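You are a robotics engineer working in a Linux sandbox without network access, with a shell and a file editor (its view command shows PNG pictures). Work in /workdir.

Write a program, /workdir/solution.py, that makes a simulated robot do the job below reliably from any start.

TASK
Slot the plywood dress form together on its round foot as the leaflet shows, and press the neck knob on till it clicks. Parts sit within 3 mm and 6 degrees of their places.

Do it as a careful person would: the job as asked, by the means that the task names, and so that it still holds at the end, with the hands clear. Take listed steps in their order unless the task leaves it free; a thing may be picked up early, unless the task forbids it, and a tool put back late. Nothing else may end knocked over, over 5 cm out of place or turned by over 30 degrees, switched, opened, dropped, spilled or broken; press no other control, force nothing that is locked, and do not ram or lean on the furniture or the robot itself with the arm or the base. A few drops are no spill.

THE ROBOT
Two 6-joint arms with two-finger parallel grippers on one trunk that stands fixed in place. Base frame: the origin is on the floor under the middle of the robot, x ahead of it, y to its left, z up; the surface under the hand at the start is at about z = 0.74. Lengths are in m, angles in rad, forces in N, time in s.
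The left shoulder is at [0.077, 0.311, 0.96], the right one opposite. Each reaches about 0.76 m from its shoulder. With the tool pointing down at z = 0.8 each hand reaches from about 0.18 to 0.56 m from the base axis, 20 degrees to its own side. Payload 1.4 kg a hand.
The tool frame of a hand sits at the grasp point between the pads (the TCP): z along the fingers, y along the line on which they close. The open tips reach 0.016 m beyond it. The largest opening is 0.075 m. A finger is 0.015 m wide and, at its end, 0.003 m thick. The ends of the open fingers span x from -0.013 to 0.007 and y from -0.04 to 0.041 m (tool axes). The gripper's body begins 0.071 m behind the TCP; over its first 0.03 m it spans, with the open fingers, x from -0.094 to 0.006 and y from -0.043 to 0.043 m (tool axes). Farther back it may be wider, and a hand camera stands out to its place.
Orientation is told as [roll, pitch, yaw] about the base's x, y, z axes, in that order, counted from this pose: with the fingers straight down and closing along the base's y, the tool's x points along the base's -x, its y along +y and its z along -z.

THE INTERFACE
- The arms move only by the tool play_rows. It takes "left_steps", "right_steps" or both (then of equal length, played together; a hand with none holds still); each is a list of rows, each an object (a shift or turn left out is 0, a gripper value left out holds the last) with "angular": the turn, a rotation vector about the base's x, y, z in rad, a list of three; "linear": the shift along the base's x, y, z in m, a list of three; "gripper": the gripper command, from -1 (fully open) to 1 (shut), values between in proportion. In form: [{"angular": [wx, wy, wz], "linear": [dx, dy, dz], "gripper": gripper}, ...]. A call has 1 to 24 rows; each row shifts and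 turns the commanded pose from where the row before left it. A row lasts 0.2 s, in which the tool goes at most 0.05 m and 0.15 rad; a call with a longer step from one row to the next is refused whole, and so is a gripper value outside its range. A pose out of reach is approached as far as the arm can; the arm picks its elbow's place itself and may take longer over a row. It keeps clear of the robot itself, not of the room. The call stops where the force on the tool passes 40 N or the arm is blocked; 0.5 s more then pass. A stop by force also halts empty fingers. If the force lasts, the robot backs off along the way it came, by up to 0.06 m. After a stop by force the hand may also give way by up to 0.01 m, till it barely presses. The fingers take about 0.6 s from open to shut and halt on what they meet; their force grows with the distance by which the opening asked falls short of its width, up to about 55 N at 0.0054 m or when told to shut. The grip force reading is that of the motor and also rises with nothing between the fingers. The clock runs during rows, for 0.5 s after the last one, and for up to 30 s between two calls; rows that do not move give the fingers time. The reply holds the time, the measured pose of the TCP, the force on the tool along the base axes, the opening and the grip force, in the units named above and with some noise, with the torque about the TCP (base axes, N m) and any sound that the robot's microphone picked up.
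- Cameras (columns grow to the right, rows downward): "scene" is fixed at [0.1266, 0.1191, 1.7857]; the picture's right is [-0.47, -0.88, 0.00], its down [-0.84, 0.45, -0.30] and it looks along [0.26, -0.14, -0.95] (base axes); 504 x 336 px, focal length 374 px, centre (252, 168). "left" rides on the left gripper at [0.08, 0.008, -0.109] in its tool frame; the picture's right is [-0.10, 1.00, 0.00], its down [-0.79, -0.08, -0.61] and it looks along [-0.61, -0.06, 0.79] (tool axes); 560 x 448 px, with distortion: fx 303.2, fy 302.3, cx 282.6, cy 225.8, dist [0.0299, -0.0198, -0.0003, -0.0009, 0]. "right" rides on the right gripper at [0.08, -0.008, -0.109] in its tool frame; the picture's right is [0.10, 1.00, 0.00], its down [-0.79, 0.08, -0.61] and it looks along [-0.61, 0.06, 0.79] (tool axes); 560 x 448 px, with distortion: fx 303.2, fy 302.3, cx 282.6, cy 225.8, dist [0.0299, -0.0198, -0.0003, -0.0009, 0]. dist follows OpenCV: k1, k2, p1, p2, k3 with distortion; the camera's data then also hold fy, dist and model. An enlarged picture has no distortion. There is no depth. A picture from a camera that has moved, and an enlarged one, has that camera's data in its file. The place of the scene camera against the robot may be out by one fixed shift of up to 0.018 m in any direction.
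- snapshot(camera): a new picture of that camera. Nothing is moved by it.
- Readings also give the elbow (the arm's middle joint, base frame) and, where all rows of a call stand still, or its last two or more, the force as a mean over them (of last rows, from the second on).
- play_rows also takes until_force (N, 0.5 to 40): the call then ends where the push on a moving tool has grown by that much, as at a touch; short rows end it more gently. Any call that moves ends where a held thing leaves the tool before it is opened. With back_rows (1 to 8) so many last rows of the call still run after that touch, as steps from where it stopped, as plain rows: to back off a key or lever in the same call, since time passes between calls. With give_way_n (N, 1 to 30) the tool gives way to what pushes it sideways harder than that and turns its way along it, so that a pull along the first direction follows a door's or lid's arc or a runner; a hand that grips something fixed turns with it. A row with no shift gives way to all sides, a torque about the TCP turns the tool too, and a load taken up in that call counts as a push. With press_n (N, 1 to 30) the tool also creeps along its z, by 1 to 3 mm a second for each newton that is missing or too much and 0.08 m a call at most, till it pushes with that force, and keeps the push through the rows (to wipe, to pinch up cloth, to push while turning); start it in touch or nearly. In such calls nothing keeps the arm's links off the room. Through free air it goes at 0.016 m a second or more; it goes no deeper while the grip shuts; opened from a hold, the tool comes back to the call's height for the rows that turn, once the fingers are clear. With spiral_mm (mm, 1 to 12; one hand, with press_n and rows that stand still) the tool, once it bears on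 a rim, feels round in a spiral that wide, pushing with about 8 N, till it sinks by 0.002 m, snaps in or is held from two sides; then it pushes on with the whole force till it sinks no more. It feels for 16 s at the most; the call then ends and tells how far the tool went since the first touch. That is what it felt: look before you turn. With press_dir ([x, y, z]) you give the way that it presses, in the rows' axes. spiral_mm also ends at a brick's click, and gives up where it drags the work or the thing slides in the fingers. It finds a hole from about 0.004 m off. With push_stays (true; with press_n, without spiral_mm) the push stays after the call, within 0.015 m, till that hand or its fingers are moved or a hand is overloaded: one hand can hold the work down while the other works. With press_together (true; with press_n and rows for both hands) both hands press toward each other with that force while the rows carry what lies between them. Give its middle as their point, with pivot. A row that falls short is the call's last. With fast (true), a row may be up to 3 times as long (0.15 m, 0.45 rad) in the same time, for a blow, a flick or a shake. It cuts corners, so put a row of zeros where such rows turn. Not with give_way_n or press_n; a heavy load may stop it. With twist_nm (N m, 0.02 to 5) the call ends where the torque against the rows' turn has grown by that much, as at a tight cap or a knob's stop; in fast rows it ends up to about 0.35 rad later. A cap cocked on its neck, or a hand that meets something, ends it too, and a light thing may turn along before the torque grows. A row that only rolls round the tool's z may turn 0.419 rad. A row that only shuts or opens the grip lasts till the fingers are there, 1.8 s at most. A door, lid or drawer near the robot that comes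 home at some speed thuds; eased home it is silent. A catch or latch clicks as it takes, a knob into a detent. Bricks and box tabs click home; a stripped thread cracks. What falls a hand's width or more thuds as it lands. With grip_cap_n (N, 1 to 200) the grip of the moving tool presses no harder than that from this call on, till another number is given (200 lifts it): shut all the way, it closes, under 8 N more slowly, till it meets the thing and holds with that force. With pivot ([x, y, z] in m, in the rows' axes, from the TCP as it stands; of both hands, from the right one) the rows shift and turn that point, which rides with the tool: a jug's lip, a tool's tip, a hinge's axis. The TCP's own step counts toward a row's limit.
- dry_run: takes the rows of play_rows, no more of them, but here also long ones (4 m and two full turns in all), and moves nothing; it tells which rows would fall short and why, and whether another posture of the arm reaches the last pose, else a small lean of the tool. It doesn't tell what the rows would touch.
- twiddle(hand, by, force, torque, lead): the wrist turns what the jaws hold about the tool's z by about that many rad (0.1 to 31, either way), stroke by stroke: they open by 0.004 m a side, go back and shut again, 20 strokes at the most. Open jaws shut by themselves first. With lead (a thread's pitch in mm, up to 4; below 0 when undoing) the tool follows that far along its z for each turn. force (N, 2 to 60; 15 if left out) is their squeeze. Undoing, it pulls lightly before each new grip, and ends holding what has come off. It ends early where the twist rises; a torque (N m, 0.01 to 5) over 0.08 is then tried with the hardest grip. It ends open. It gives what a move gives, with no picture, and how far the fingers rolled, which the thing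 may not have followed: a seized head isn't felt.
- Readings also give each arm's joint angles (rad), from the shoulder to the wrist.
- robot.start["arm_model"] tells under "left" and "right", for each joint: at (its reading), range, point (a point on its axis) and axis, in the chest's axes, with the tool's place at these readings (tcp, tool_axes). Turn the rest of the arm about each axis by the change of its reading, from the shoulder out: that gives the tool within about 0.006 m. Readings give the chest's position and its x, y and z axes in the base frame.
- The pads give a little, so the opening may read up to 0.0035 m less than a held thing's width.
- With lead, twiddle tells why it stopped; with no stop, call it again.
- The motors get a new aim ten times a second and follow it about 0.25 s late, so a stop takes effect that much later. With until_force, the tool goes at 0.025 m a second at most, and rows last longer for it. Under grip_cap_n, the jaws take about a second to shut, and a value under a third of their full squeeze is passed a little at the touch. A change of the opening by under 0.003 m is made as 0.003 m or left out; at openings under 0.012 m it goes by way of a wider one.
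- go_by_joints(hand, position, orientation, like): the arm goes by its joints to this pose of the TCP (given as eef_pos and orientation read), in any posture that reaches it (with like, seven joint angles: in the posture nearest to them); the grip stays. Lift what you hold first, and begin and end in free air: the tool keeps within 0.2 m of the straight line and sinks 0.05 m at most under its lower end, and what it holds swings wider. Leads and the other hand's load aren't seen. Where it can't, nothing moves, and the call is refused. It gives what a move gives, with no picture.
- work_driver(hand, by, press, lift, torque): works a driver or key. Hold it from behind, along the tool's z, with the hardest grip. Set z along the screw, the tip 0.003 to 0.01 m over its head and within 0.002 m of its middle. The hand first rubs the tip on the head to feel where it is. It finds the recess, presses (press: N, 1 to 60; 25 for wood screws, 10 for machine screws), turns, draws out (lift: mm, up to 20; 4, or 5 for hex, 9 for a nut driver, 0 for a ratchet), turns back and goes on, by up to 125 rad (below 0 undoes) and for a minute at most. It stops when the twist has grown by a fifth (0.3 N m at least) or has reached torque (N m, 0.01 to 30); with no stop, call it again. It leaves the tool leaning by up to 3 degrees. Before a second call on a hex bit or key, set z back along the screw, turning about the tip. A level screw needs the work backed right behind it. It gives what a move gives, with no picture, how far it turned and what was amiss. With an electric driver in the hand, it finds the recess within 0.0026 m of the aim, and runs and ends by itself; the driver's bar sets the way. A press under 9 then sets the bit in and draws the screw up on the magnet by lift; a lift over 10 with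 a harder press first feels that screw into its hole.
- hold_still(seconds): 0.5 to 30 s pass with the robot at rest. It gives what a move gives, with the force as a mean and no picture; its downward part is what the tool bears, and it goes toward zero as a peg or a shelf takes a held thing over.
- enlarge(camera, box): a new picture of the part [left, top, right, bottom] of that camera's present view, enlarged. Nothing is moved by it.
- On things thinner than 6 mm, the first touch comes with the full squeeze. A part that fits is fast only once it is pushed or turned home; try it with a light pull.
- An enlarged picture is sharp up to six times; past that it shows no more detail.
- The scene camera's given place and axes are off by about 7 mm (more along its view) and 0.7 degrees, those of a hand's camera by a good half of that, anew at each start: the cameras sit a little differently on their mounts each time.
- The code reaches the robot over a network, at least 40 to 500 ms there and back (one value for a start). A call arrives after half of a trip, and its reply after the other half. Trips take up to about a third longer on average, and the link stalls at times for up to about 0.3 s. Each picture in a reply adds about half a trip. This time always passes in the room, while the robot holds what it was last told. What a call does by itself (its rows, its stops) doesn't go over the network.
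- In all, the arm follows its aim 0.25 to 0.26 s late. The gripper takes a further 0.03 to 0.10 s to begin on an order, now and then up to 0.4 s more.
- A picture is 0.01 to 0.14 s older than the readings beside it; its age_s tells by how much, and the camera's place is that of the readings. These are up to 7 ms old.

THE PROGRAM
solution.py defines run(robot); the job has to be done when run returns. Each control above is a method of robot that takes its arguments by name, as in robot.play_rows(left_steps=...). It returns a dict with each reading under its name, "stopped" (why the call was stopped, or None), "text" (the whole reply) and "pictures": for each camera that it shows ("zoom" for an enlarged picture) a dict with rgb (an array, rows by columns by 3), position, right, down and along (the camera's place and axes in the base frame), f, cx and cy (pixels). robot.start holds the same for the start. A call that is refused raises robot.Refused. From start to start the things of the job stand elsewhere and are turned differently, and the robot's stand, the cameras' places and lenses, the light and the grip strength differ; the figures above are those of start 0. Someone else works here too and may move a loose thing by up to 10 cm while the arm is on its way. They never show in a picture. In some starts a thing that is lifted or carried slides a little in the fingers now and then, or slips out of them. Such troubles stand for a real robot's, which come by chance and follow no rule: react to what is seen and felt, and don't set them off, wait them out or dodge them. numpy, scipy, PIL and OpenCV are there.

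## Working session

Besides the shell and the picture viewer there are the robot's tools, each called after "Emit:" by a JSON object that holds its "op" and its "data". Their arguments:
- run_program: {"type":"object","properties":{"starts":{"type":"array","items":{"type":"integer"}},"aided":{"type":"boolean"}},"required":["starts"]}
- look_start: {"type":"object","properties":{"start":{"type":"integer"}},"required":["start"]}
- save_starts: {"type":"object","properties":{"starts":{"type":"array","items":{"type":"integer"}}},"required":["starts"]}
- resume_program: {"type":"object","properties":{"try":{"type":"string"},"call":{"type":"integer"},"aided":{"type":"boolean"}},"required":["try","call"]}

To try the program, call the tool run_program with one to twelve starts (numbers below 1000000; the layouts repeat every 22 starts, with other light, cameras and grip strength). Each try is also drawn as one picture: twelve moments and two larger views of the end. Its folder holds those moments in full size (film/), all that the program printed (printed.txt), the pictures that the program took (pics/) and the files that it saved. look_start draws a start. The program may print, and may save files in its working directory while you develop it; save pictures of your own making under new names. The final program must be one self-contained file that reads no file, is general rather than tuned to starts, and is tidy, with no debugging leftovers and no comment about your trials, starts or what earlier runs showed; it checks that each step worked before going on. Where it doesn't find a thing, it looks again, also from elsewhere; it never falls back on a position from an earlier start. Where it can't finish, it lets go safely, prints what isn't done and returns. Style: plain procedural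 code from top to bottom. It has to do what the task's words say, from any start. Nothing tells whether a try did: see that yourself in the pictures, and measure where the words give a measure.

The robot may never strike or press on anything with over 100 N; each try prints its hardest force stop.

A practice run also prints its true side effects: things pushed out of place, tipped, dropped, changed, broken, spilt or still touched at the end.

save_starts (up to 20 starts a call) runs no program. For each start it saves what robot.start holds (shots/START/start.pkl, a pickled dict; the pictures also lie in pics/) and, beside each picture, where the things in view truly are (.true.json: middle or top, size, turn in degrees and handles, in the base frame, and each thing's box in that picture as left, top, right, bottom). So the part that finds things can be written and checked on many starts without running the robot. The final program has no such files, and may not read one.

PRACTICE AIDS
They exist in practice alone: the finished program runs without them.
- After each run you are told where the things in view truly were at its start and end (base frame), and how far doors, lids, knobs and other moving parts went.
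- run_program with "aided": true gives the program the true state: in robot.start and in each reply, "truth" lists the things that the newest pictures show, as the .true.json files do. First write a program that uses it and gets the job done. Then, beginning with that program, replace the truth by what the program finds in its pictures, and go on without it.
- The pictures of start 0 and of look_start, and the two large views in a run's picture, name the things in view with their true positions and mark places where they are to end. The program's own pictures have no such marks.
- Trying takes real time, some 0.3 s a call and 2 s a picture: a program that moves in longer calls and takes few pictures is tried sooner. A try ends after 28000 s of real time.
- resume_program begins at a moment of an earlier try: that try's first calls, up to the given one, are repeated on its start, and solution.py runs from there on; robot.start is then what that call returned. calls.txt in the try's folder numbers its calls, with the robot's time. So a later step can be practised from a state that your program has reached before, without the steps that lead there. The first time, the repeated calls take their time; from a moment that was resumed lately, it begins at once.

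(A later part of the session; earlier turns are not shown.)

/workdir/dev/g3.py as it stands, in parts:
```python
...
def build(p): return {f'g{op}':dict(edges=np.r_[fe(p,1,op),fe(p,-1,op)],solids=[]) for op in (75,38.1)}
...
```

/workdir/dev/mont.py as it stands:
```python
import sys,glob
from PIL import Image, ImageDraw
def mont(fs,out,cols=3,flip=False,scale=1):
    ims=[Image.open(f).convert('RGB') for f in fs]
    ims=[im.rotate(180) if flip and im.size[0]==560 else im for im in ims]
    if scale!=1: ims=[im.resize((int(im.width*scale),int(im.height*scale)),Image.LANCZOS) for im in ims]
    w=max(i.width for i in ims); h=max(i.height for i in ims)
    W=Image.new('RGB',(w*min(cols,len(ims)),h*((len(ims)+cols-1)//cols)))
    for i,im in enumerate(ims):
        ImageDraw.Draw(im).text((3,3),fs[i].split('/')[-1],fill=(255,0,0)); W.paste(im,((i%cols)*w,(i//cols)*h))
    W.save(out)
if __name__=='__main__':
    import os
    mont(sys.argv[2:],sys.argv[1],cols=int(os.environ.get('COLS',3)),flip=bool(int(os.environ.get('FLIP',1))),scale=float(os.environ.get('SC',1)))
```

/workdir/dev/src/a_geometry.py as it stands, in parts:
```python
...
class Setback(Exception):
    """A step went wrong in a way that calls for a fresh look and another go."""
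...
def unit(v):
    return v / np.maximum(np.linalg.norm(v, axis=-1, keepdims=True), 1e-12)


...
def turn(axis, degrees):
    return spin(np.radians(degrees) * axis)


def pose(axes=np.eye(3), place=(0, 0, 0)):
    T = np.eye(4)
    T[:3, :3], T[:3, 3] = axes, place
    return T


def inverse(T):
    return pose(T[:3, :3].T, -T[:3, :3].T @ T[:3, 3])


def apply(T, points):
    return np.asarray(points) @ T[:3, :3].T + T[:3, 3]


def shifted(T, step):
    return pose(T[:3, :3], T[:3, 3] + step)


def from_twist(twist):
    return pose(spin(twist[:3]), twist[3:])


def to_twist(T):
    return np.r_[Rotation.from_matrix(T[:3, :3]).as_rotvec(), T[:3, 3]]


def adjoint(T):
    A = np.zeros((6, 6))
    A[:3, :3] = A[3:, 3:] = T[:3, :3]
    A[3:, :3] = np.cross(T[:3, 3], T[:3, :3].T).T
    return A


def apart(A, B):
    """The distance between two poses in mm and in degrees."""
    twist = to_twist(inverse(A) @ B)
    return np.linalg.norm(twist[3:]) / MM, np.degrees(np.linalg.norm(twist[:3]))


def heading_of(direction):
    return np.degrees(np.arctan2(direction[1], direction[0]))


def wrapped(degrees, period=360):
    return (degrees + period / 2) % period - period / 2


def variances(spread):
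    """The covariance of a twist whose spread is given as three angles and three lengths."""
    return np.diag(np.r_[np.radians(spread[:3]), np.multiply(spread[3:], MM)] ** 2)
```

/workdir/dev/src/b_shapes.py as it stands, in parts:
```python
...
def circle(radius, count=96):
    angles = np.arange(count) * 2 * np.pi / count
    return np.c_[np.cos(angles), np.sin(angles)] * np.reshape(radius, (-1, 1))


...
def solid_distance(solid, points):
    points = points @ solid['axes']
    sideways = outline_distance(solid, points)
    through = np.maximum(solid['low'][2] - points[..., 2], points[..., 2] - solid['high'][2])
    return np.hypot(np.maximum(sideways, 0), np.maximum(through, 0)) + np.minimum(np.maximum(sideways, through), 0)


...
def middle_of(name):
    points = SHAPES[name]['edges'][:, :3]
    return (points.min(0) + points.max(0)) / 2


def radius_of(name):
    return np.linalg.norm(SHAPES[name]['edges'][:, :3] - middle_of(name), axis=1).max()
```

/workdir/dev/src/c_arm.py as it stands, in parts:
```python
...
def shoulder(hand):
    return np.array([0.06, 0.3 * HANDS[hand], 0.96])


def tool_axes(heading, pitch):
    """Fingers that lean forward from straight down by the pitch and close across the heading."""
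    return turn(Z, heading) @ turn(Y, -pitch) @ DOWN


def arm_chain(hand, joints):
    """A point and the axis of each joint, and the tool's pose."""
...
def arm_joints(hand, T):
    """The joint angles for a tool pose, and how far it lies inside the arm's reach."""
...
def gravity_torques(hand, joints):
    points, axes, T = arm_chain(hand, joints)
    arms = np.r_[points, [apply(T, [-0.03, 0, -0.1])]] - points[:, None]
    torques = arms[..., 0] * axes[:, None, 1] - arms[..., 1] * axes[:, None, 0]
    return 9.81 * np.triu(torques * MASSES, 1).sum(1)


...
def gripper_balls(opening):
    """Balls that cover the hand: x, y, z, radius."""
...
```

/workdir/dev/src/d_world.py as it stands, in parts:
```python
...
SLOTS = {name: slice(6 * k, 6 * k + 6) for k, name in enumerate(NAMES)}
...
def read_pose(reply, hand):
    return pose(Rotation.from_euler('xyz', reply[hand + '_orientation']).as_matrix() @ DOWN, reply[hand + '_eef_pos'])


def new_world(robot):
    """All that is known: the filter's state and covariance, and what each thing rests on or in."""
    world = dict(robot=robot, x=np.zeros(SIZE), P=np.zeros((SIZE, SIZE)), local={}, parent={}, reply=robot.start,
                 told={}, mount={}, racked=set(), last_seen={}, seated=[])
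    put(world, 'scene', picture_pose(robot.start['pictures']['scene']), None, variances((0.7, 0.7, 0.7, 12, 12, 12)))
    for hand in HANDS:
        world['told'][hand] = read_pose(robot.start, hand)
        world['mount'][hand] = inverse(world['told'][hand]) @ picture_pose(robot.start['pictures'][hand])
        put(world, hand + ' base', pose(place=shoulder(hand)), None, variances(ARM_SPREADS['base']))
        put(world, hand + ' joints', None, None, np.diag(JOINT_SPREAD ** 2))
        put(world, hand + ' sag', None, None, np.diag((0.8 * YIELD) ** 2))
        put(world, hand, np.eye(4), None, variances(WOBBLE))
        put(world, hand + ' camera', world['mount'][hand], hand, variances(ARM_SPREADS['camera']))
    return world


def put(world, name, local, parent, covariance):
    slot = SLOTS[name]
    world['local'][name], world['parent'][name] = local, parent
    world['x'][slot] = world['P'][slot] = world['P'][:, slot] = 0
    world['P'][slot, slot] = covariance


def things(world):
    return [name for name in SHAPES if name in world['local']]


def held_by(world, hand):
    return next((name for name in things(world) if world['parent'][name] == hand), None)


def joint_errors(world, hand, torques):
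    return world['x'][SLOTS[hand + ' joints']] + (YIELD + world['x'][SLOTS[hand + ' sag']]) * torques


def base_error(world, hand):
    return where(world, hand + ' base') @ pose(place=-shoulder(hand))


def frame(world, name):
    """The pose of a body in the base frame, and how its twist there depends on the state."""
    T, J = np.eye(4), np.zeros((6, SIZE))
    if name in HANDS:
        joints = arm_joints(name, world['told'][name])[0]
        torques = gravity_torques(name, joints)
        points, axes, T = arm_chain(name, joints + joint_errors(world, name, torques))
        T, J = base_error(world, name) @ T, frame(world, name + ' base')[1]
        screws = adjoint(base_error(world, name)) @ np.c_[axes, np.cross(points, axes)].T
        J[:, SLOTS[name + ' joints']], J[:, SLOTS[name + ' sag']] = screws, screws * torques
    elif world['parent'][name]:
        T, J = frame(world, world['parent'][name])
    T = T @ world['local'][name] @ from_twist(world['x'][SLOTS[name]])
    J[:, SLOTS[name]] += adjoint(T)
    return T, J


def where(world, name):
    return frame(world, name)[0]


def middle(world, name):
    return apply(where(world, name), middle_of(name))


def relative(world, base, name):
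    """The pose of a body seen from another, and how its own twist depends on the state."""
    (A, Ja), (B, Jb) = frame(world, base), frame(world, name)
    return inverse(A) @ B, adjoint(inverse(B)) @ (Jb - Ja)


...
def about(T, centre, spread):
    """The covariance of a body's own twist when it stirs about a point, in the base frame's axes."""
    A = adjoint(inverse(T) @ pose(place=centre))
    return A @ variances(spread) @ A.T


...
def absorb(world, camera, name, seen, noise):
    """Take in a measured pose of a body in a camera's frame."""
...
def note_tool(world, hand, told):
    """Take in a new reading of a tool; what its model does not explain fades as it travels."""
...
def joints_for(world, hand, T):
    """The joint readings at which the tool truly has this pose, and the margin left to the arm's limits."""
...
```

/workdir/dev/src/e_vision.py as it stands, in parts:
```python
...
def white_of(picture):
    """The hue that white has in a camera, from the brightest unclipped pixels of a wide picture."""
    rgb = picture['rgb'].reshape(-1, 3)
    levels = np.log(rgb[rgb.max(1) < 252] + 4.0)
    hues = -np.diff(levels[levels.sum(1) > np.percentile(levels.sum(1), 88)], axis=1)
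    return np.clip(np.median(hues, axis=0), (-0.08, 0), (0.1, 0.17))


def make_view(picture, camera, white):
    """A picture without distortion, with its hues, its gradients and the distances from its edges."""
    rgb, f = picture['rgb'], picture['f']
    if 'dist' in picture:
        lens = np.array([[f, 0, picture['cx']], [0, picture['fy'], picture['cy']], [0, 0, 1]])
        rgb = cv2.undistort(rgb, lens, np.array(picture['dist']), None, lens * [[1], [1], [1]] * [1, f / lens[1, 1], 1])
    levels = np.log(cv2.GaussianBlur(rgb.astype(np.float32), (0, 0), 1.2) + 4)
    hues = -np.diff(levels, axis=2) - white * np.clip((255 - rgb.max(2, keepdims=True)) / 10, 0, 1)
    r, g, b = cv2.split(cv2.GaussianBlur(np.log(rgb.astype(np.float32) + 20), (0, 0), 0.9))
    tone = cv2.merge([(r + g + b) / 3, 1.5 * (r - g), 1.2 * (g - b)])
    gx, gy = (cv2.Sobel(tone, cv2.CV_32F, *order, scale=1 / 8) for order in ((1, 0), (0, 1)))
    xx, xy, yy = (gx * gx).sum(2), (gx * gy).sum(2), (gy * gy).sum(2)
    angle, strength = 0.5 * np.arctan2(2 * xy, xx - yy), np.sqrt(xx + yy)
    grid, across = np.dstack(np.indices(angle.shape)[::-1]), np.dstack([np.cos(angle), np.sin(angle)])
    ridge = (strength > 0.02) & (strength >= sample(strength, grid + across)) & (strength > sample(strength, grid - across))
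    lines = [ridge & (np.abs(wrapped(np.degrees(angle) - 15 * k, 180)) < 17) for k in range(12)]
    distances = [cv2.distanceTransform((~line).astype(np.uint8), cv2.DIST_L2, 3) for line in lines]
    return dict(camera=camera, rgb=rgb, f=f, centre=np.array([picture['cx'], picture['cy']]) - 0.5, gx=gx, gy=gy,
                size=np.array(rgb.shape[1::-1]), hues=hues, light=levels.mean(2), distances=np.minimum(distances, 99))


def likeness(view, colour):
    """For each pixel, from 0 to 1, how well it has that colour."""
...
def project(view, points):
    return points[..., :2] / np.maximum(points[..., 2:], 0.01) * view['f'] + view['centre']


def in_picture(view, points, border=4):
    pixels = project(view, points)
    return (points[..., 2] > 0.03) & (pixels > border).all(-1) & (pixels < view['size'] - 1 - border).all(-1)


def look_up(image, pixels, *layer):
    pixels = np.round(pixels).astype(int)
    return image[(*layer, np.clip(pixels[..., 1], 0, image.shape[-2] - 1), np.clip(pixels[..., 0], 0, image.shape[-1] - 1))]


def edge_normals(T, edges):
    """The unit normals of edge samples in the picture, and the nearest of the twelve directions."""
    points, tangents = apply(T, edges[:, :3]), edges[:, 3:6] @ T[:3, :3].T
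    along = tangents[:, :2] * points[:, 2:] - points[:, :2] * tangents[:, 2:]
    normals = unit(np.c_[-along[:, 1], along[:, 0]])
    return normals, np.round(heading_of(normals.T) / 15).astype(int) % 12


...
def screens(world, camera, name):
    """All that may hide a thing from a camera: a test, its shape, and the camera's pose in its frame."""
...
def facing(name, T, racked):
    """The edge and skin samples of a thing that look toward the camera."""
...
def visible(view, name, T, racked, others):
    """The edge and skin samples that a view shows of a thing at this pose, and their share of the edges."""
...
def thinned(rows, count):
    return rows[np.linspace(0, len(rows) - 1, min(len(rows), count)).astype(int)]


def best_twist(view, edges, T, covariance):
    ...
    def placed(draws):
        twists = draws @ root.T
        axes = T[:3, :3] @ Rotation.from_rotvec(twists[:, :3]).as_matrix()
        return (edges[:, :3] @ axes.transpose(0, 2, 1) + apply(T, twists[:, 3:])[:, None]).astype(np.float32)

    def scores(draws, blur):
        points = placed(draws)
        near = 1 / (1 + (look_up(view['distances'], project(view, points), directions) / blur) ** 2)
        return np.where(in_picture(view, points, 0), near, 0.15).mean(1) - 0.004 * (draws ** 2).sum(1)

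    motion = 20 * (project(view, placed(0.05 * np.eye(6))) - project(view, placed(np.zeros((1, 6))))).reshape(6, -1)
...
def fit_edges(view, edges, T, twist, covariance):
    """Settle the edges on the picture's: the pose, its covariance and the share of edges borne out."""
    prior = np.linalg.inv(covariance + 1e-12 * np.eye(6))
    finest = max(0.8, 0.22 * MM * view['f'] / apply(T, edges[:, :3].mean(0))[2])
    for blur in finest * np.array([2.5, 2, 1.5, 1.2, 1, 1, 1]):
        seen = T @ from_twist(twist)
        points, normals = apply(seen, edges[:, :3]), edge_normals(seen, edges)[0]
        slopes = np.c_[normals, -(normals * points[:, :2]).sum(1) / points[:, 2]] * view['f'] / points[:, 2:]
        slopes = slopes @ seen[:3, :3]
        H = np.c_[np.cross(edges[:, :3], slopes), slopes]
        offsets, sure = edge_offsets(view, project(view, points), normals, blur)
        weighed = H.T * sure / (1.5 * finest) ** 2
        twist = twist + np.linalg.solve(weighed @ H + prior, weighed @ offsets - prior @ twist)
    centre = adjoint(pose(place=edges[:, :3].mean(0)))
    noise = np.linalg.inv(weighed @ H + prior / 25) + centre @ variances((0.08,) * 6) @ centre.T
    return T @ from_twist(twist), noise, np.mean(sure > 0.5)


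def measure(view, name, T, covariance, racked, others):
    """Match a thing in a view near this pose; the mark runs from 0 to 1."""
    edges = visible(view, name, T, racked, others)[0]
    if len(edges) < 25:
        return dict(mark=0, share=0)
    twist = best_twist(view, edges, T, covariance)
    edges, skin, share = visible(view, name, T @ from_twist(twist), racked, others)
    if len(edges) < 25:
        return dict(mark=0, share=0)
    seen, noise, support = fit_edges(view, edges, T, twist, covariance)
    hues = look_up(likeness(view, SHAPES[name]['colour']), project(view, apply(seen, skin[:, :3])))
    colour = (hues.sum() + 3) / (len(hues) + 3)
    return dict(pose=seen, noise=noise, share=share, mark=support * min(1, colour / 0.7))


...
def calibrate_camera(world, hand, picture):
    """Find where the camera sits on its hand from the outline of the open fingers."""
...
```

```bash
cd /workdir/dev/src
python3 - <<'EOF'
import re
s=open('e_vision.py').read()
s=s.replace("lens * [[1], [1], [1]] * [1, f / lens[1, 1], 1]","lens * [1, f / lens[1, 1], 1]")
s=s.replace('''def edge_normals(T, edges):
    """The unit normals of edge samples in the picture, and the nearest of the twelve directions."""
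    points, tangents = apply(T, edges[:, :3]), edges[:, 3:6] @ T[:3, :3].T
    along = tangents[:, :2] * points[:, 2:] - points[:, :2] * tangents[:, 2:]
    normals = unit(np.c_[-along[:, 1], along[:, 0]])
    return normals, np.round(heading_of(normals.T) / 15).astype(int) % 12
''','''def edge_normals(T, edges, shifts=0):
    """The unit normals of edge samples in the picture, and the nearest of the twelve directions."""
    points, tangents = apply(T, edges[:, :3]) + shifts, edges[:, 3:6] @ T[:3, :3].T
    along = tangents[:, :2] * points[..., 2:] - points[..., :2] * tangents[:, 2:]
    normals = unit(along[..., ::-1] * [-1, 1])
    return normals, np.round(heading_of(normals.T).T / 15).astype(int) % 12


def nearness(view, points, directions, blur):
    """For rows of edge points, from 0 to 1, how near they lie to edges of the picture that run their way."""
    near = 1 / (1 + (look_up(view['distances'], project(view, points), directions) / blur) ** 2)
    return np.where(in_picture(view, points, 0), near, 0.15).mean(-1)
''')
s=s.replace('''        points = placed(draws)
        near = 1 / (1 + (look_up(view['distances'], project(view, points), directions) / blur) ** 2)
        return np.where(in_picture(view, points, 0), near, 0.15).mean(1) - 0.004 * (draws ** 2).sum(1)
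''','''        return nearness(view, placed(draws), directions, blur) - 0.004 * (draws ** 2).sum(1)
''')
s=s.replace('''    centre = adjoint(pose(place=edges[:, :3].mean(0)))
    noise = np.linalg.inv(weighed @ H + prior / 25) + centre @ variances((0.08,) * 6) @ centre.T
    return T @ from_twist(twist), noise, np.mean(sure > 0.5)
''','''    centre = edges[:, :3].mean(0)
    depth = np.r_[0, 0, 0, inverse(seen)[:3, 3] - centre] * 0.05 * MM / np.linalg.norm(edges[:, :3].std(0))
    noise = np.linalg.inv(weighed @ H + prior / 25) + np.outer(depth, depth) + about(np.eye(4), centre, (0.08,) * 6)
    return T @ from_twist(twist), noise, np.mean(sure > 0.5)
''')
s=s.replace('''    return dict(pose=seen, noise=noise, share=share,''','''    noise = noise + variances((0.4, 0.4, 0.3, 1.5, 1.5, 1.5)) * (name in BOARDS)
    return dict(pose=seen, noise=noise, share=share,''')
open('e_vision.py','w').write(s)
s=open('d_world.py').read()
s=s.replace("told={}, mount={}, racked","told={}, mount={}, white={}, racked")
s=s.replace('''def frame(world, name):''','''def true_tool(world, hand, joints):
    """Where the tool truly is at these joint readings."""
    bent = joints + joint_errors(world, hand, gravity_torques(hand, joints))
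    return base_error(world, hand) @ arm_chain(hand, bent)[2] @ from_twist(world['x'][SLOTS[hand]])


def frame(world, name):''')
open('d_world.py','w').write(s)
EOF
cat > f_motion.py <<'EOF'
# ---------------------------------------------------------------- motion

def play(world, hand, rows, **options):
    """Run rows in calls of an allowed length; returns the last reply."""
    for k in range(0, len(rows), 24):
        reply = world['robot'].play_rows(**{hand + '_steps': rows[k:k + 24]}, **options)
        world['reply'] = {**world['reply'], **reply}
        for each in HANDS:
            note_tool(world, each, read_pose(world['reply'], each))
        if reply['stopped']:
            break
    return reply


def rows_between(A, B, step):
    shift, rotation = B[:3, 3] - A[:3, 3], Rotation.from_matrix(B[:3, :3] @ A[:3, :3].T).as_rotvec()
    count = int(max(np.linalg.norm(shift) / step, np.linalg.norm(rotation) / min(4 * step, 0.14))) + 1
    return [{'linear': (shift / count).tolist(), 'angular': (rotation / count).tolist()}] * count


def set_fingers(world, hand, opening):
    """Ask for an opening and return the one reached."""
    order = float(np.clip(1 - 2 * opening / WIDEST, -1, 1))
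    return play(world, hand, [{'gripper': order}])[hand + '_opening']


def check_load(world, hand):
    name = held_by(world, hand)
    if name and world['reply'][hand + '_opening'] < 0.003:
        forget(world, name)
        raise Setback(f'the {name} slipped out of the fingers')


def nudge(world, hand, T, step=0.01, **options):
    """Move the tool straight to a true pose; returns the rows played."""
    rows = rows_between(world['told'][hand], arm_chain(hand, joints_for(world, hand, T)[0])[2], step)
    play(world, hand, rows, **options)
    check_load(world, hand)
    return rows


def settle(world, hand, T, tolerance=0.4):
    """Nudge the tool until its reading is within so many mm of a pose in free air."""
    for _ in range(4):
        distance, angle = apart(where(world, hand), T)
        if distance + angle < tolerance:
            break
        nudge(world, hand, T)


def surroundings(world, hand, ignore=()):
    """What a hand has to keep clear of: the solids of the things, and the other arm as balls."""
    other = next(each for each in HANDS if each != hand)
    solids = [(inverse(where(world, name)), solid, middle(world, name), radius_of(name)) for name in things(world)
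              if name not in ignore and world['parent'][name] != hand for solid in SHAPES[name]['solids']]
    joints = arm_chain(other, arm_joints(other, world['told'][other])[0])[0]
    arm = np.c_[np.r_[np.linspace(joints[2], joints[3], 6), joints[4:5]], np.full(7, 0.045)]
    balls = gripper_balls(world['reply'][other + '_opening'])
    balls = np.r_[thinned(balls, 50), BALLS]
    return solids, np.r_[arm, np.c_[apply(where(world, other), balls[:, :3]), balls[:, 3] + 0.015]]


def clearance(around, balls, T):
    """How far balls that ride with the tool at this pose stay from the table and all around."""
    solids, other_arm = around
    points, radii = apply(T, balls[:, :3]), balls[:, 3]
    gap = (points[:, 2] - radii).min() - TABLE
    for into, solid, centre, radius in solids:
        near = np.linalg.norm(points - centre, axis=1) - radii - radius < gap
        if near.any():
            gap = min(gap, (solid_distance(solid, apply(into, points[near])) - radii[near]).min())
    few = np.r_[0:len(points):9, np.nonzero(radii > 0.02)[0]]
    between = np.linalg.norm(points[few, None] - other_arm[:, :3], axis=2) - radii[few, None] - other_arm[:, 3]
    return min(gap, between.min())


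def hand_balls(world, hand):
    """The hand as it is now, with what it holds."""
    balls, name = gripper_balls(world['reply'][hand + '_opening']), held_by(world, hand)
    if not name:
        return balls
    load = apply(relative(world, hand, name)[0], thinned(SHAPES[name]['edges'], 200)[:, :3])
    return np.r_[balls, np.c_[load, np.zeros(len(load))]]


def home(hand):
    return pose(tool_axes(0, 20), (0.29, 0.42 * HANDS[hand], 0.99))


def route(world, hand, stops):
    """Joint readings along the way through these poses, or None if one of them is out of reach."""
    corners, path = [joints_for(world, hand, T) for T in stops], []
    if min(margin for _, margin in corners[1:]) < 0.002:
        return None
    for (a, _), (b, _) in zip(corners, corners[1:]):
        count = int(np.ceil(np.abs((b - a) * [0.55, 0.5, 0.45, 0.3, 0.2, 0.13]).max() / 0.012))
        path += list(np.linspace(a, b, count + 1)[1:])
    return path


def travel(world, hand, goal):
    """Go to a pose over the lowest way that keeps clear of everything."""
    start, around, balls = where(world, hand), surroundings(world, hand), hand_balls(world, hand)
    ends, best = [(T[:3, 3], clearance(around, balls, T)) for T in (start, goal)], (-0.004, None)
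    for detour, height in ((d, h) for d in ([], [home(hand)]) for h in (0, 0.85, 0.89, 0.93, 0.97, 1.01, 1.05, 1.09)):
        up, down = (shifted(T, Z * max(0, height - T[2, 3])) for T in (start, goal))
        path = route(world, hand, [start, up, *detour, down, goal])
        if path is None:
            continue
        spare = min([1] + [clearance(around, balls, T) - min([0.025] + [gap - MM + 0.2 * np.linalg.norm(T[:3, 3] - end)
                                                                     for end, gap in ends])
                           for T in (true_tool(world, hand, joints) for joints in path)])
        if spare > best[0] or best[1] is None and spare > -0.02:
            best = spare, path
        if spare >= 0:
            break
    if best[1] is None:
        raise Setback(f'the {hand} hand has no free way')
    poses = [world['told'][hand]] + [arm_chain(hand, joints)[2] for joints in best[1][::-2][::-1]]
    rows = [row for A, B in zip(poses, poses[1:]) for row in rows_between(A, B, 0.035)]
    stopped = play(world, hand, rows)['stopped'] if rows else None
    check_load(world, hand)
    if stopped:
        raise Setback(f'the {hand} hand was stopped on its way: {stopped}')
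    settle(world, hand, goal, 4)


def face_spot(world, hand, spot, distance, elevation, headings):
    """Bring a hand's camera to look at a spot, as nearly from this elevation and one of these headings as it can."""
    around, balls = surroundings(world, hand), gripper_balls(WIDEST)
    options = [(min(abs(wrapped(heading - wish)) for wish in headings) / 25 + abs(up - elevation) / 20 + farther / 0.04,
                heading, up, distance + farther)
               for heading in range(-110, 111, 10) for up in range(10, 71, 10) for farther in (0, 0.04, 0.1, 0.18)]
    for _, heading, up, away in sorted(options):
        axes = tool_axes(heading, 67 - up)
        T = pose(axes, spot - away * turn(Z, heading) @ turn(Y, up) @ X - axes @ world['mount'][hand][:3, 3])
        if joints_for(world, hand, T)[1] > 0.012 and clearance(around, balls, T) > 0.025:
            if world['reply'][hand + '_opening'] < WIDEST - 0.003 and not held_by(world, hand):
                set_fingers(world, hand, WIDEST)
            return travel(world, hand, T)
    raise Setback(f'the {hand} camera cannot be brought to look')


def azimuth(hand, spot):
    return heading_of(spot - shoulder(hand))


EOF
cat > g_finding.py <<'EOF'
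# ---------------------------------------------------------------- finding things

# Spots that together show the part of the table within reach.
SPOTS = [np.array([x, y, TABLE + 0.02]) for x in (0.54, 0.38) for y in (0.05, 0.3, -0.2, -0.42)]


def rests(name, tumbled):
    """The ways a thing may lie: its axes, the height of what it lies on, its leeway in degrees and mm, is it racked."""
    yaws = [turn(Z, angle) for angle in range(0, 360, 15)]
    if name == 'foot':
        return [(R, 0, 0.05, 0.3, False) for R in yaws[:6]]
    if name in BOARDS:
        return [(turn(Z, angle), 0, 0.05, 0.3, False) for angle in range(0, 180, 10)]
    if name in HOOPS:
        return [(np.eye(3), 8, 8, 8, False) if tumbled else (np.eye(3), 16, 0.3, 0.5, False)]
    if name == 'knob':
        tipped = [R @ turn(Y, tilt) for tilt in (90, 138) for R in yaws] + [R @ turn(Y, 22) for R in yaws[::3]]
        return [(R, 4, 8, 5, False) for R in [np.eye(3), turn(Y, 180)] + tipped]
    lopsided = name == 'narrow bodice'
    flat = [(R @ turn(X, tilt), 5, 10, 8, False) for R in yaws for tilt in (90, -90)[:1 + lopsided]]
    return flat if tumbled else [(R, 8, 1, 0.5, True) for R in yaws[:12 + 12 * lopsided]]


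def likely_poses(world, view, name, tumbled):
    """For each way of lying, the place in the view where colour and outline fit best; the best ones first."""
    into, colour = inverse(where(world, view['camera'])), likeness(view, SHAPES[name]['colour'])
    step, found = max(0.0025, radius_of(name) / 10), []
    grid = np.mgrid[0.26:0.71:step, -0.6:0.6:step, 0:1].reshape(3, -1).T
    for other in things(world):
        if other != name and (other in BOARDS) == (name in BOARDS):
            grid = grid[np.linalg.norm((grid - middle(world, other))[:, :2], axis=1) > 0.35 * radius_of(other)]
    grid = grid[in_picture(view, apply(into, grid + Z * (TABLE + 0.02)), -20)]
    for rest in rests(name, tumbled) if len(grid) else ():
        axes, floor, _, _, racked = rest
        height = TABLE + floor * MM - (SHAPES[name]['edges'][:, :3] @ axes[2]).min()
        centre = grid[np.argmin(np.linalg.norm(project(view, apply(into, grid + Z * height)) - view['centre'] * 0
                                               - view['size'] / 2, axis=1))]
        T = pose(axes, centre - axes @ middle_of(name) * [1, 1, 0] + Z * height)
        edges, skin = facing(name, into @ T, racked)
        if len(skin) < 5:
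            continue
        shifts = ((grid - centre) @ into[:3, :3].T)[:, None].astype(np.float32)
        hues = look_up(colour, project(view, apply(into @ T, thinned(skin, 13)[:, :3]).astype(np.float32) + shifts)).mean(1)
        keep, edges = np.nonzero(hues > 0.4)[0], thinned(edges, 70)
        if len(keep):
            blur = max(1.5, 0.7 * step * view['f'] / (into @ T)[2, 3])
            marks = np.minimum(hues[keep], 0.8) * nearness(view, apply(into @ T, edges[:, :3]) + shifts[keep],
                                                           edge_normals(into @ T, edges, shifts[keep])[1], blur)
            found.append((marks.max(), shifted(T, grid[keep[marks.argmax()]] - centre), rest))
    return [entry[1:] for entry in sorted(found, key=lambda entry: -entry[0]) if entry[0] > 0.3]


def find_in(world, view, name, tumbled):
    """Search a whole view for a thing and take it in; true if it was there."""
    camera, matches = view['camera'], []
    into, others = inverse(where(world, camera)), screens(world, camera, name)
    for T, (_, _, lean, rise, racked) in likely_poses(world, view, name, tumbled)[:8 if name == 'knob' else 3]:
        centre, play = apply(T, middle_of(name)), 1.5 + radius_of(name) / 12 / MM
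        match = measure(view, name, into @ T, about(T, centre, (lean + 2.5, lean + 2.5, 8, play, play, rise + 4)),
                        racked, others)
        if match['mark'] > 0.72 and match['share'] > (0.4 if name in BOARDS else 0.65):
            matches.append((match['mark'], match, T, about(T, centre, (lean, lean, 30, 50, 50, rise)), racked))
    if not matches:
        return False
    _, match, T, covariance, racked = max(matches, key=lambda entry: entry[0])
    put(world, name, T, None, covariance)
    absorb(world, camera, name, match['pose'], match['noise'])
    (world['racked'].add if racked else world['racked'].discard)(name)
    return True


def forget(world, name):
    world['last_seen'][name] = middle(world, name)
    del world['local'][name]


def view_spot(world, source, spot, radius):
    """A view of the table round a spot, from above."""
    if source in HANDS:
        face_spot(world, source, spot, 0.2 + radius, 50, [azimuth(source, spot) / 2])
    view = take_view(world, source, spot + np.r_[np.c_[circle(radius, 12), np.zeros(12)], [Z * radius * 0.7]])
    for name in things(world):
        observe(world, view, name, 1)
    return view


def survey(world):
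    """Look over the table with both hands' cameras until every thing is found."""
    order = ('foot', *BOARDS, 'tall skirt', 'short skirt', 'wide bodice', 'narrow bodice', *HOOPS, 'knob')
    for spot in SPOTS:
        missing = [name for name in order if name not in things(world)]
        if set(missing) <= set(BOARDS):
            break
        view = view_spot(world, 'left' if spot[1] > 0 else 'right', spot, 0.16)
        for name in missing:
            find_in(world, view, name, False)


def wake_up(world):
    """Calibrate the hands' cameras and move the hands out of the way."""
    for hand in HANDS:
        picture = world['robot'].start['pictures'][hand]
        if not calibrate_camera(world, hand, picture):
            print(f'the {hand} camera could not be calibrated')
        world['white'][hand] = white_of(picture)
    world['white']['scene'] = white_of(world['robot'].start['pictures']['scene'])
    for hand in HANDS:
        travel(world, hand, home(hand))


EOF
cd ..; cat > hooks.py <<'EOF'


# ================= dev hooks =================
import pickle as _pk, time as _time, copy as _copy, os as _os, traceback as _tb
np.set_printoptions(precision=2, suppress=True, linewidth=200)
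_S = dict(n=0, view=None, im=None, t0=_time.time(), truth=None, calls=0)
_TRUE = {'weighted round foot': 'foot', 'short skirt panel': 'short skirt', 'tall skirt panel': 'tall skirt', 'wide bodice panel': 'wide bodice', 'narrow bodice panel': 'narrow bodice', 'large hoop': 'large hoop', 'middle hoop': 'middle hoop', 'small hoop': 'small hoop', 'neck knob': 'knob'}
def _state(world):
    return _copy.deepcopy({k: ({a: b for a, b in v.items() if a not in ('pictures', 'truth', 'arm_model')} if k == 'reply' else v) for k, v in world.items() if k != 'robot'})
def _flush():
    if _S['im'] is not None:
        im = _S['im'][::-1, ::-1] if _S['view']['camera'] != 'scene' else _S['im']
        im = np.ascontiguousarray(im[:, :, ::-1]); cv2.putText(im, str(_S['n']), (3, 22), 0, 0.8, (0, 0, 255), 2)
        cv2.imwrite(f"v{_S['n']:03d}.jpg", im, [cv2.IMWRITE_JPEG_QUALITY, 90])
_make_view, _take_view, _measure, _observe, _find_in, _play = make_view, take_view, measure, observe, find_in, play
def make_view(picture, camera, white):
    _S['pic'] = picture
    return _make_view(picture, camera, white)
def take_view(world, source, points):
    view = _take_view(world, source, points); _flush()
    _S['n'] += 1; _S['calls'] += 1; _S['view'] = view; _S['im'] = view['rgb'].copy()
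    _pk.dump((_state(world), _S['pic'], source), open(f"w{_S['n']:03d}.pkl", 'wb'))
    print(f"-- view {_S['n']} {source} f={view['f']:.0f} call {_S['calls']} t={_time.time() - _S['t0']:.0f}")
    return view
def measure(view, name, T, covariance, racked, others):
    m = _measure(view, name, T, covariance, racked, others); _S['m'] = m; _S.setdefault('ms', []).append((round(float(m['mark']), 2), round(float(m['share']), 2)))
    return m
def _draw(world, view, name, T, colour):
    if _S['im'] is None: return
    E = visible(view, name, T, name in world['racked'], screens(world, view['camera'], name))[0]
    for u, v in project(view, apply(T, E[:, :3])): cv2.circle(_S['im'], (int(u * 16), int(v * 16)), 6, colour, -1, cv2.LINE_AA, 4)
def observe(world, view, name, doubt=3):
    T0 = relative(world, view['camera'], name)[0]; ok = _observe(world, view, name, doubt); m = _S['m']
    if 'pose' in m:
        e = to_twist(inverse(T0) @ m['pose']); _draw(world, view, name, m['pose'], (0, 0, 255) if ok else (255, 0, 0))
        print(f"   {'saw ' if ok else 'MISS'} {name} d{doubt} mark {m['mark']:.2f} share {m['share']:.2f} off", np.degrees(e[:3]), e[3:] * 1000)
    return ok
def find_in(world, view, name, tumbled):
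    _S['ms'] = []; t = _time.time(); ok = _find_in(world, view, name, tumbled)
    if ok: _draw(world, view, name, relative(world, view['camera'], name)[0], (0, 255, 0))
    if ok or _S['ms']: print(f"   {'FOUND' if ok else 'no'} {name}", _S['ms'], f'{_time.time() - t:.1f}s', *([middle(world, name) * 1000, round(np.degrees(np.arccos(where(world, name)[2, 2])))] if ok else []))
    return ok
def play(world, hand, rows, **options):
    r = _play(world, hand, rows, **options); _S['calls'] += (len(rows) + 23) // 24
    s = sum(np.array(x.get('linear', [0, 0, 0.])) for x in rows) * 1000
    print(f"   play {hand} {len(rows)} rows", s, rows[-1].get('gripper', ''), 'at', np.array(r[hand + '_eef_pos']) * 1000, 'F', r[hand + '_contact_force'], 'open', r[hand + '_opening'], r['stopped'] or '', [l for l in r['text'].split('\n') if 'ound' in l or 'click' in l or 'thud' in l] or '')
    return r
def _report(world):
    for t in world['robot'].start.get('truth', []):
        n = _TRUE.get(t['name'])
        if n in things(world): print('  start truth', n, (middle(world, n) - t['centre']) * 1000, t['tilt'])
    for h in HANDS: print(h, 'joints', np.degrees(world['x'][SLOTS[h + ' joints']]), 'cam', world['x'][SLOTS[h + ' camera']][3:] * 1000, 'base', np.degrees(world['x'][SLOTS[h + ' base']][:3]), world['x'][SLOTS[h + ' base']][3:] * 1000)
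_new_world, _run = new_world, run
def new_world(robot):
    _S['world'] = _new_world(robot); return _S['world']
def run(robot):
    try: (_test if '_test' in globals() else _run)(robot)
    except Exception: print(_tb.format_exc())
    finally: _flush(); _pk.dump(_state(_S['world']), open('wend.pkl', 'wb')); print('views', _S['n'], 'calls', _S['calls'], 'real', round(_time.time() - _S['t0']), 'sim', _S['world']['reply']['time_s'])
EOF
cat > build.sh <<'EOF'
#!/bin/bash
# build.sh [test file | final]
cd /workdir/dev
cat src/*.py > core.py
if [ "$1" = final ]; then cp core.py ../solution.py; else cat core.py hooks.py $1 > ../solution.py; fi
python3 -c "import ast;ast.parse(open('/workdir/solution.py').read())"
EOF
chmod +x build.sh
cat > src/h_task.py <<'EOF'
def run(robot):
    world = new_world(robot)
    wake_up(world)
    survey(world)
    _report(world)
EOF
./build.sh
cat > o1.py <<'EOF'
import pickle,sys,time,types,os
sys.path.insert(0,'/workdir'); import solution as S
from solution import *
os.makedirs('/tmp/o',exist_ok=True); os.chdir('/tmp/o')
st=int(sys.argv[1]); L=pickle.load(open(f'/workdir/runs/007_start{st}/log.pkl','rb'))
robot=types.SimpleNamespace(start=L[0][2]); w=new_world(robot)
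for h in HANDS:
    p=robot.start['pictures'][h]; print(calibrate_camera(w,h,p),white_of(p)); w['white'][h]=white_of(p)
order = ('foot', *BOARDS, 'tall skirt', 'short skirt', 'wide bodice', 'narrow bodice', *HOOPS, 'knob')
k=0
for n,kw,r in L[1:]:
    if n=='play_rows':
        w['reply']={**w['reply'],**r}
        for h in HANDS: note_tool(w,h,read_pose(w['reply'],h))
    if n=='snapshot':
        k+=1; h=kw['camera']
        if k not in (4,5,6,12,15,20,31,33,34,41,49): continue
        robot.snapshot=lambda camera:r; robot.enlarge=None
        v=S.take_view(w,h,where(w,h+' camera')[:3,3]+np.random.randn(500,3))
        for nm in things(w): S.observe(w,v,nm,1)
        for nm in order:
            if nm not in things(w): S.find_in(w,v,nm,False)
S._flush(); S._report(w)
EOF
python3 o1.py 0
```

```text
True [0.01 0.15]
True [0.04 0.17]
-- view 1 left f=303 call 1 t=1
   no foot [(0.51, 1.0), (0.51, 1.0), (0.51, 1.0)] 0.2s
   no board [(0.61, 0.86), (0.72, 0.85), (0.52, 0.82)] 0.3s
   no other board [(0.61, 0.86), (0.61, 0.86), (0.53, 0.82)] 0.3s
   FOUND tall skirt [(0.37, 0.98), (0.43, 1.0), (0.76, 1.0)] 0.3s [641.16 273.42 811.02] 0
   no short skirt [(0.0, 0.0), (0.77, 0.17), (0.59, 0.08)] 0.2s
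   no wide bodice [(0.7, 1.0)] 0.2s
   FOUND narrow bodice [(0.75, 1.0), (0.76, 1.0), (0.74, 1.0)] 0.4s [554.28 227.43 780.  ] 0
   FOUND large hoop [(0.75, 1.0)] 0.1s [ 609.55 -226.1   757.97] 0
   FOUND middle hoop [(0.74, 1.0)] 0.1s [ 464.02 -271.69  757.87] 0
   no small hoop [(0.7, 1.0)] 0.2s
   FOUND knob [(0.0, 0.0), (0.0, 0.0), (0.86, 1.0), (0.9, 1.0), (0.6, 1.0), (0.0, 0.0), (0.0, 0.0), (0.84, 1.0)] 3.7s [ 534.18 -337.95  756.34] 90
-- view 2 left f=303 call 2 t=7
   saw  tall skirt d1 mark 0.76 share 1.00 off [-0.2   0.44 -0.72] [-6.24  0.99 -0.01]
   saw  large hoop d1 mark 0.74 share 1.00 off [-0.03  0.    0.5 ] [-0.02 -0.52  0.42]
   saw  middle hoop d1 mark 0.75 share 1.00 off [-0.11  0.02 -0.72] [-0.06 -0.48 -0.44]
   saw  narrow bodice d1 mark 0.75 share 1.00 off [ 0.31 -0.09  0.82] [-0.11  0.47  0.03]
   saw  knob d1 mark 0.88 share 1.00 off [-2.78  0.62 -0.14] [ 0.8  -0.77 -1.3 ]
   no foot [(0.64, 0.89), (0.64, 0.89), (0.65, 0.88)] 0.2s
   FOUND board [(0.86, 0.72), (0.21, 0.31), (0.16, 0.5)] 0.3s [ 540.57 -211.96  744.01] 0
   no other board [(0.15, 0.29), (0.11, 0.55), (0.15, 0.77)] 0.2s
   no short skirt [(0.0, 0.0), (0.0, 0.0), (0.93, 0.2)] 0.1s
   FOUND wide bodice [(0.78, 0.83), (0.65, 0.88), (0.7, 0.86)] 0.3s [554.53 223.86 791.85] 5
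   no small hoop [(0.71, 1.0)] 0.3s
-- view 3 left f=303 call 3 t=9
   MISS tall skirt d1 mark 0.57 share 0.47 off [ 0.17  0.82 -1.56] [-5.01 -4.49 -3.08]
   MISS large hoop d1 mark 0.61 share 0.27 off [ 0.7   0.52 -1.91] [-1.03  2.92 -7.85]
   MISS wide bodice d1 mark 0.01 share 0.76 off [ 1.05 -0.08 -0.44] [18.89 11.57  0.07]
   MISS narrow bodice d1 mark 0.59 share 0.97 off [ 0.84  0.08 -0.56] [-1.59  3.57 -4.47]
   saw  board d1 mark 0.93 share 0.30 off [ 0.48 -0.72  0.51] [ 5.78 -0.25 -7.78]
   FOUND short skirt [(0.79, 1.0), (0.8, 1.0), (0.78, 1.0)] 0.2s [459.95 283.95 799.03] 0
-- view 4 left f=303 call 4 t=10
   MISS short skirt d1 mark 0.92 share 0.08 off [ 0.01 -0.05  0.23] [ 2.61 -1.27  1.45]
   MISS tall skirt d1 mark 0.60 share 0.44 off [0.11 0.1  0.08] [-2.97  0.88 -1.19]
   saw  large hoop d1 mark 0.66 share 0.88 off [0.45 1.29 0.47] [-0.09 -0.5  -1.81]
   saw  middle hoop d1 mark 0.71 share 1.00 off [-0.15 -0.34 -0.25] [ 0.7  -0.92 -0.19]
   MISS wide bodice d1 mark 0.23 share 0.68 off [-1.05  0.15 -0.81] [-2.31  0.65 -0.84]
   saw  narrow bodice d1 mark 0.67 share 0.74 off [-0.23  0.13  1.18] [-0.68 -0.11  0.56]
   saw  knob d1 mark 0.89 share 1.00 off [ 1.22 -0.87 -1.51] [-0.85  0.19  0.91]
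   saw  board d1 mark 0.71 share 0.69 off [-0.21  0.27 -0.32] [1.18 0.23 0.3 ]
   no foot [(0.65, 0.97), (0.66, 0.97), (0.64, 0.96)] 0.3s
   no other board [(0.63, 0.7)] 0.1s
   no small hoop [(0.67, 1.0)] 0.2s
-- view 5 left f=303 call 5 t=11
   saw  tall skirt d1 mark 0.76 share 0.98 off [-0.03 -0.12  0.19] [-1.11  7.6   0.87]
   MISS wide bodice d1 mark 0.09 share 0.64 off [ 0.46 -0.05 -2.78] [ 7.61 -1.02 -0.48]
   no other board [(0.3, 0.67), (0.12, 0.45), (0.31, 0.71)] 0.3s
-- view 6 left f=303 call 6 t=12
   MISS tall skirt d1 mark 0.65 share 0.10 off [ 0.04 -0.52 -0.5 ] [-2.82 -0.21 -0.96]
   MISS large hoop d1 mark 0.52 share 1.00 off [ 0.54  0.54 -1.03] [-1.94 -0.94 -1.47]
   saw  middle hoop d1 mark 0.76 share 1.00 off [ 0.07  0.28 -0.45] [-2.01 -0.97 -0.77]
   MISS wide bodice d1 mark 0.03 share 0.71 off [-0.9   0.5  -2.46] [ 3.34 -2.16  1.94]
   saw  narrow bodice d1 mark 0.80 share 0.77 off [-0.26  0.04  0.27] [-1.14 -0.08  0.17]
   saw  knob d1 mark 0.64 share 1.00 off [ 1.5   1.61 -0.98] [-1.3   0.04  0.71]
   saw  board d1 mark 0.90 share 0.79 off [0.06 0.14 0.06] [1.02 0.86 0.37]
   no foot [(0.62, 1.0), (0.62, 1.0), (0.63, 1.0)] 0.3s
   no other board [(0.4, 0.95), (0.43, 0.84), (0.42, 0.72)] 0.3s
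   no small hoop [(0.71, 1.0)] 0.3s
-- view 7 right f=303 call 7 t=13
   saw  short skirt d1 mark 0.80 share 0.82 off [ 0.85 -2.53 -0.39] [27.21  5.59 10.35]
   saw  tall skirt d1 mark 0.65 share 1.00 off [ 0.22 -0.07 -0.34] [-3.66  3.02  1.15]
   saw  large hoop d1 mark 0.72 share 1.00 off [ 0.03 -0.41  0.68] [ 1.83 -0.13 -1.01]
   saw  middle hoop d1 mark 0.67 share 0.52 off [-0.1  -0.02 -1.29] [-0.22  0.15 -0.07]
   MISS wide bodice d1 mark 0.63 share 0.62 off [-0.98 -0.24  1.83] [ 7.3   5.71 -0.3 ]
   MISS narrow bodice d1 mark 0.57 share 0.81 off [-0.33 -0.06  0.61] [-0.95  0.69 -0.12]
   MISS board d1 mark 0.53 share 0.75 off [-0.42 -0.1   0.04] [-0.79 -0.5  -0.08]
   no foot [(0.5, 1.0), (0.51, 1.0), (0.01, 0.36)] 0.2s
   no other board [(0.28, 0.8), (0.23, 0.91), (0.11, 0.72)] 0.3s
   no small hoop [(0.49, 1.0)] 0.2s
-- view 8 right f=303 call 8 t=15
   saw  large hoop d1 mark 0.80 share 1.00 off [-0.42 -0.3  -0.04] [-0.87 -3.22  0.03]
   saw  middle hoop d1 mark 0.89 share 0.36 off [-0.45  0.11  0.74] [ 0.64 -0.08  0.24]
   saw  knob d1 mark 0.71 share 1.00 off [ 0.08 -1.2  -4.98] [ 1.65  0.06 -0.2 ]
   saw  board d1 mark 0.63 share 0.43 off [-0.11  0.02  0.2 ] [-0.95 -0.53  0.29]
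   FOUND foot [(0.74, 0.79), (0.74, 0.79), (0.69, 0.79)] 0.2s [463.19  20.46 751.01] 0
   FOUND other board [(0.76, 0.54), (0.49, 0.56), (0.09, 0.6)] 0.2s [571.31  50.29 744.12] 0
   FOUND small hoop [(0.81, 1.0)] 0.2s [ 497.95 -147.96  758.05] 0
-- view 9 right f=303 call 9 t=16
   saw  foot d1 mark 0.86 share 0.67 off [ 0.69  0.14 -0.52] [ 5.73  0.58 -2.43]
   saw  tall skirt d1 mark 0.81 share 1.00 off [-0.09  0.06  0.07] [ 0.36  2.99 -1.8 ]
   saw  large hoop d1 mark 0.75 share 0.43 off [ 0.25 -0.45 -0.63] [-0.07 -1.08 -0.87]
   saw  middle hoop d1 mark 0.79 share 1.00 off [0.55 0.19 0.28] [ 0.1  -0.52  0.12]
   MISS small hoop d1 mark 0.34 share 1.00 off [ 0.18 -0.07  0.18] [-0.4   0.12 -0.22]
   MISS wide bodice d1 mark 0.01 share 0.20 off [-0.16  0.21 -0.08] [-3.49 -0.05  0.21]
   MISS knob d1 mark 0.22 share 1.00 off [ 0.8  -1.74  0.36] [0.55 0.2  0.1 ]
   MISS board d1 mark 0.60 share 0.78 off [ 0.17  0.01 -0.02] [-2.27 -0.05  0.49]
   MISS other board d1 mark 0.58 share 0.64 off [ 0.85 -0.87 -1.37] [0.17 1.66 0.31]
-- view 10 right f=303 call 10 t=16
   saw  foot d1 mark 0.80 share 1.00 off [ 0.1  -0.02 -0.18] [ 1.21  0.77 -0.78]
   saw  short skirt d1 mark 0.83 share 1.00 off [ 0.37 -0.03  0.81] [ 0.15 -0.95 -0.02]
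   saw  tall skirt d1 mark 0.73 share 1.00 off [-0.43 -0.08  0.98] [-0.22 -0.85 -1.09]
   saw  large hoop d1 mark 0.79 share 1.00 off [ 0.27 -0.05  0.5 ] [ 0.38 -0.53  0.08]
   saw  middle hoop d1 mark 0.80 share 0.73 off [0.28 0.21 0.53] [ 0.69 -0.07 -0.2 ]
   MISS small hoop d1 mark 0.42 share 1.00 off [ 0.15  0.07 -0.01] [-0.63 -0.08 -0.18]
   MISS wide bodice d1 mark 0.01 share 0.94 off [-0.46 -0.4  -0.62] [-1.99  0.16  0.92]
   saw  narrow bodice d1 mark 0.91 share 0.45 off [-0.28 -0.05 -0.08] [ 0.07 -0.62 -0.03]
   MISS knob d1 mark 0.25 share 0.71 off [ 0.53 -0.82  0.56] [ 0.44 -0.46 -1.7 ]
   MISS board d1 mark 0.45 share 0.65 off [ 0.05 -0.11 -0.01] [-1.62 -0.59  0.1 ]
   MISS other board d1 mark 0.27 share 0.55 off [ 0.78 -0.28  0.17] [-0.02  1.42  0.33]
-- view 11 right f=303 call 11 t=17
   saw  large hoop d1 mark 0.78 share 1.00 off [-0.13 -0.14  0.08] [-0.46  1.39  0.65]
   saw  middle hoop d1 mark 0.95 share 0.52 off [-0.72  0.05 -0.14] [0.11 0.24 0.34]
   MISS small hoop d1 mark 0.78 share 0.12 off [0.06 0.06 0.14] [-0.27  0.13 -0.02]
   MISS knob d1 mark 0.40 share 1.00 off [-0.35 -1.37  1.15] [ 1.97  0.05 -0.87]
   MISS board d1 mark 0.42 share 0.33 off [0.11 0.11 0.03] [-0.75 -0.04  0.07]
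  start truth foot [ -2.28 -13.15   0.26] 0
  start truth short skirt [  3.31 -11.51  -0.02] 0
  start truth tall skirt [  4.86 -13.92  -0.09] 0
  start truth wide bodice [   6.81 -120.67    0.1 ] 0
  start truth narrow bodice [  2.06 -13.81  -0.13] 0
  start truth large hoop [ -7.16 -16.84  -0.36] 0
  start truth middle hoop [ -7.88 -14.79  -0.11] 0
  start truth small hoop [ -4.49 -15.42   0.04] 0
  start truth knob [-11.99 -12.79  -1.36] 0
left joints [ 0.24  0.18  0.19 -0.97 -3.    2.62] cam [-0.2   5.41  2.43] base [ 0.27 -0.76 -0.08] [ 1.33 -0.1   0.17]
right joints [-0.67 -0.03  0.24  2.02  1.38 -1.05] cam [0.85 1.44 3.26] base [ 0.02 -0.43 -0.2 ] [ 2.   -3.03  0.55]
```

```bash
cd /workdir; FLIP=0 python3 dev/mont.py pics/a.png /tmp/o/v001.jpg /tmp/o/v002.jpg /tmp/o/v004.jpg /tmp/o/v008.jpg /tmp/o/v009.jpg /tmp/o/v010.jpg
```

```text
(no output)
```

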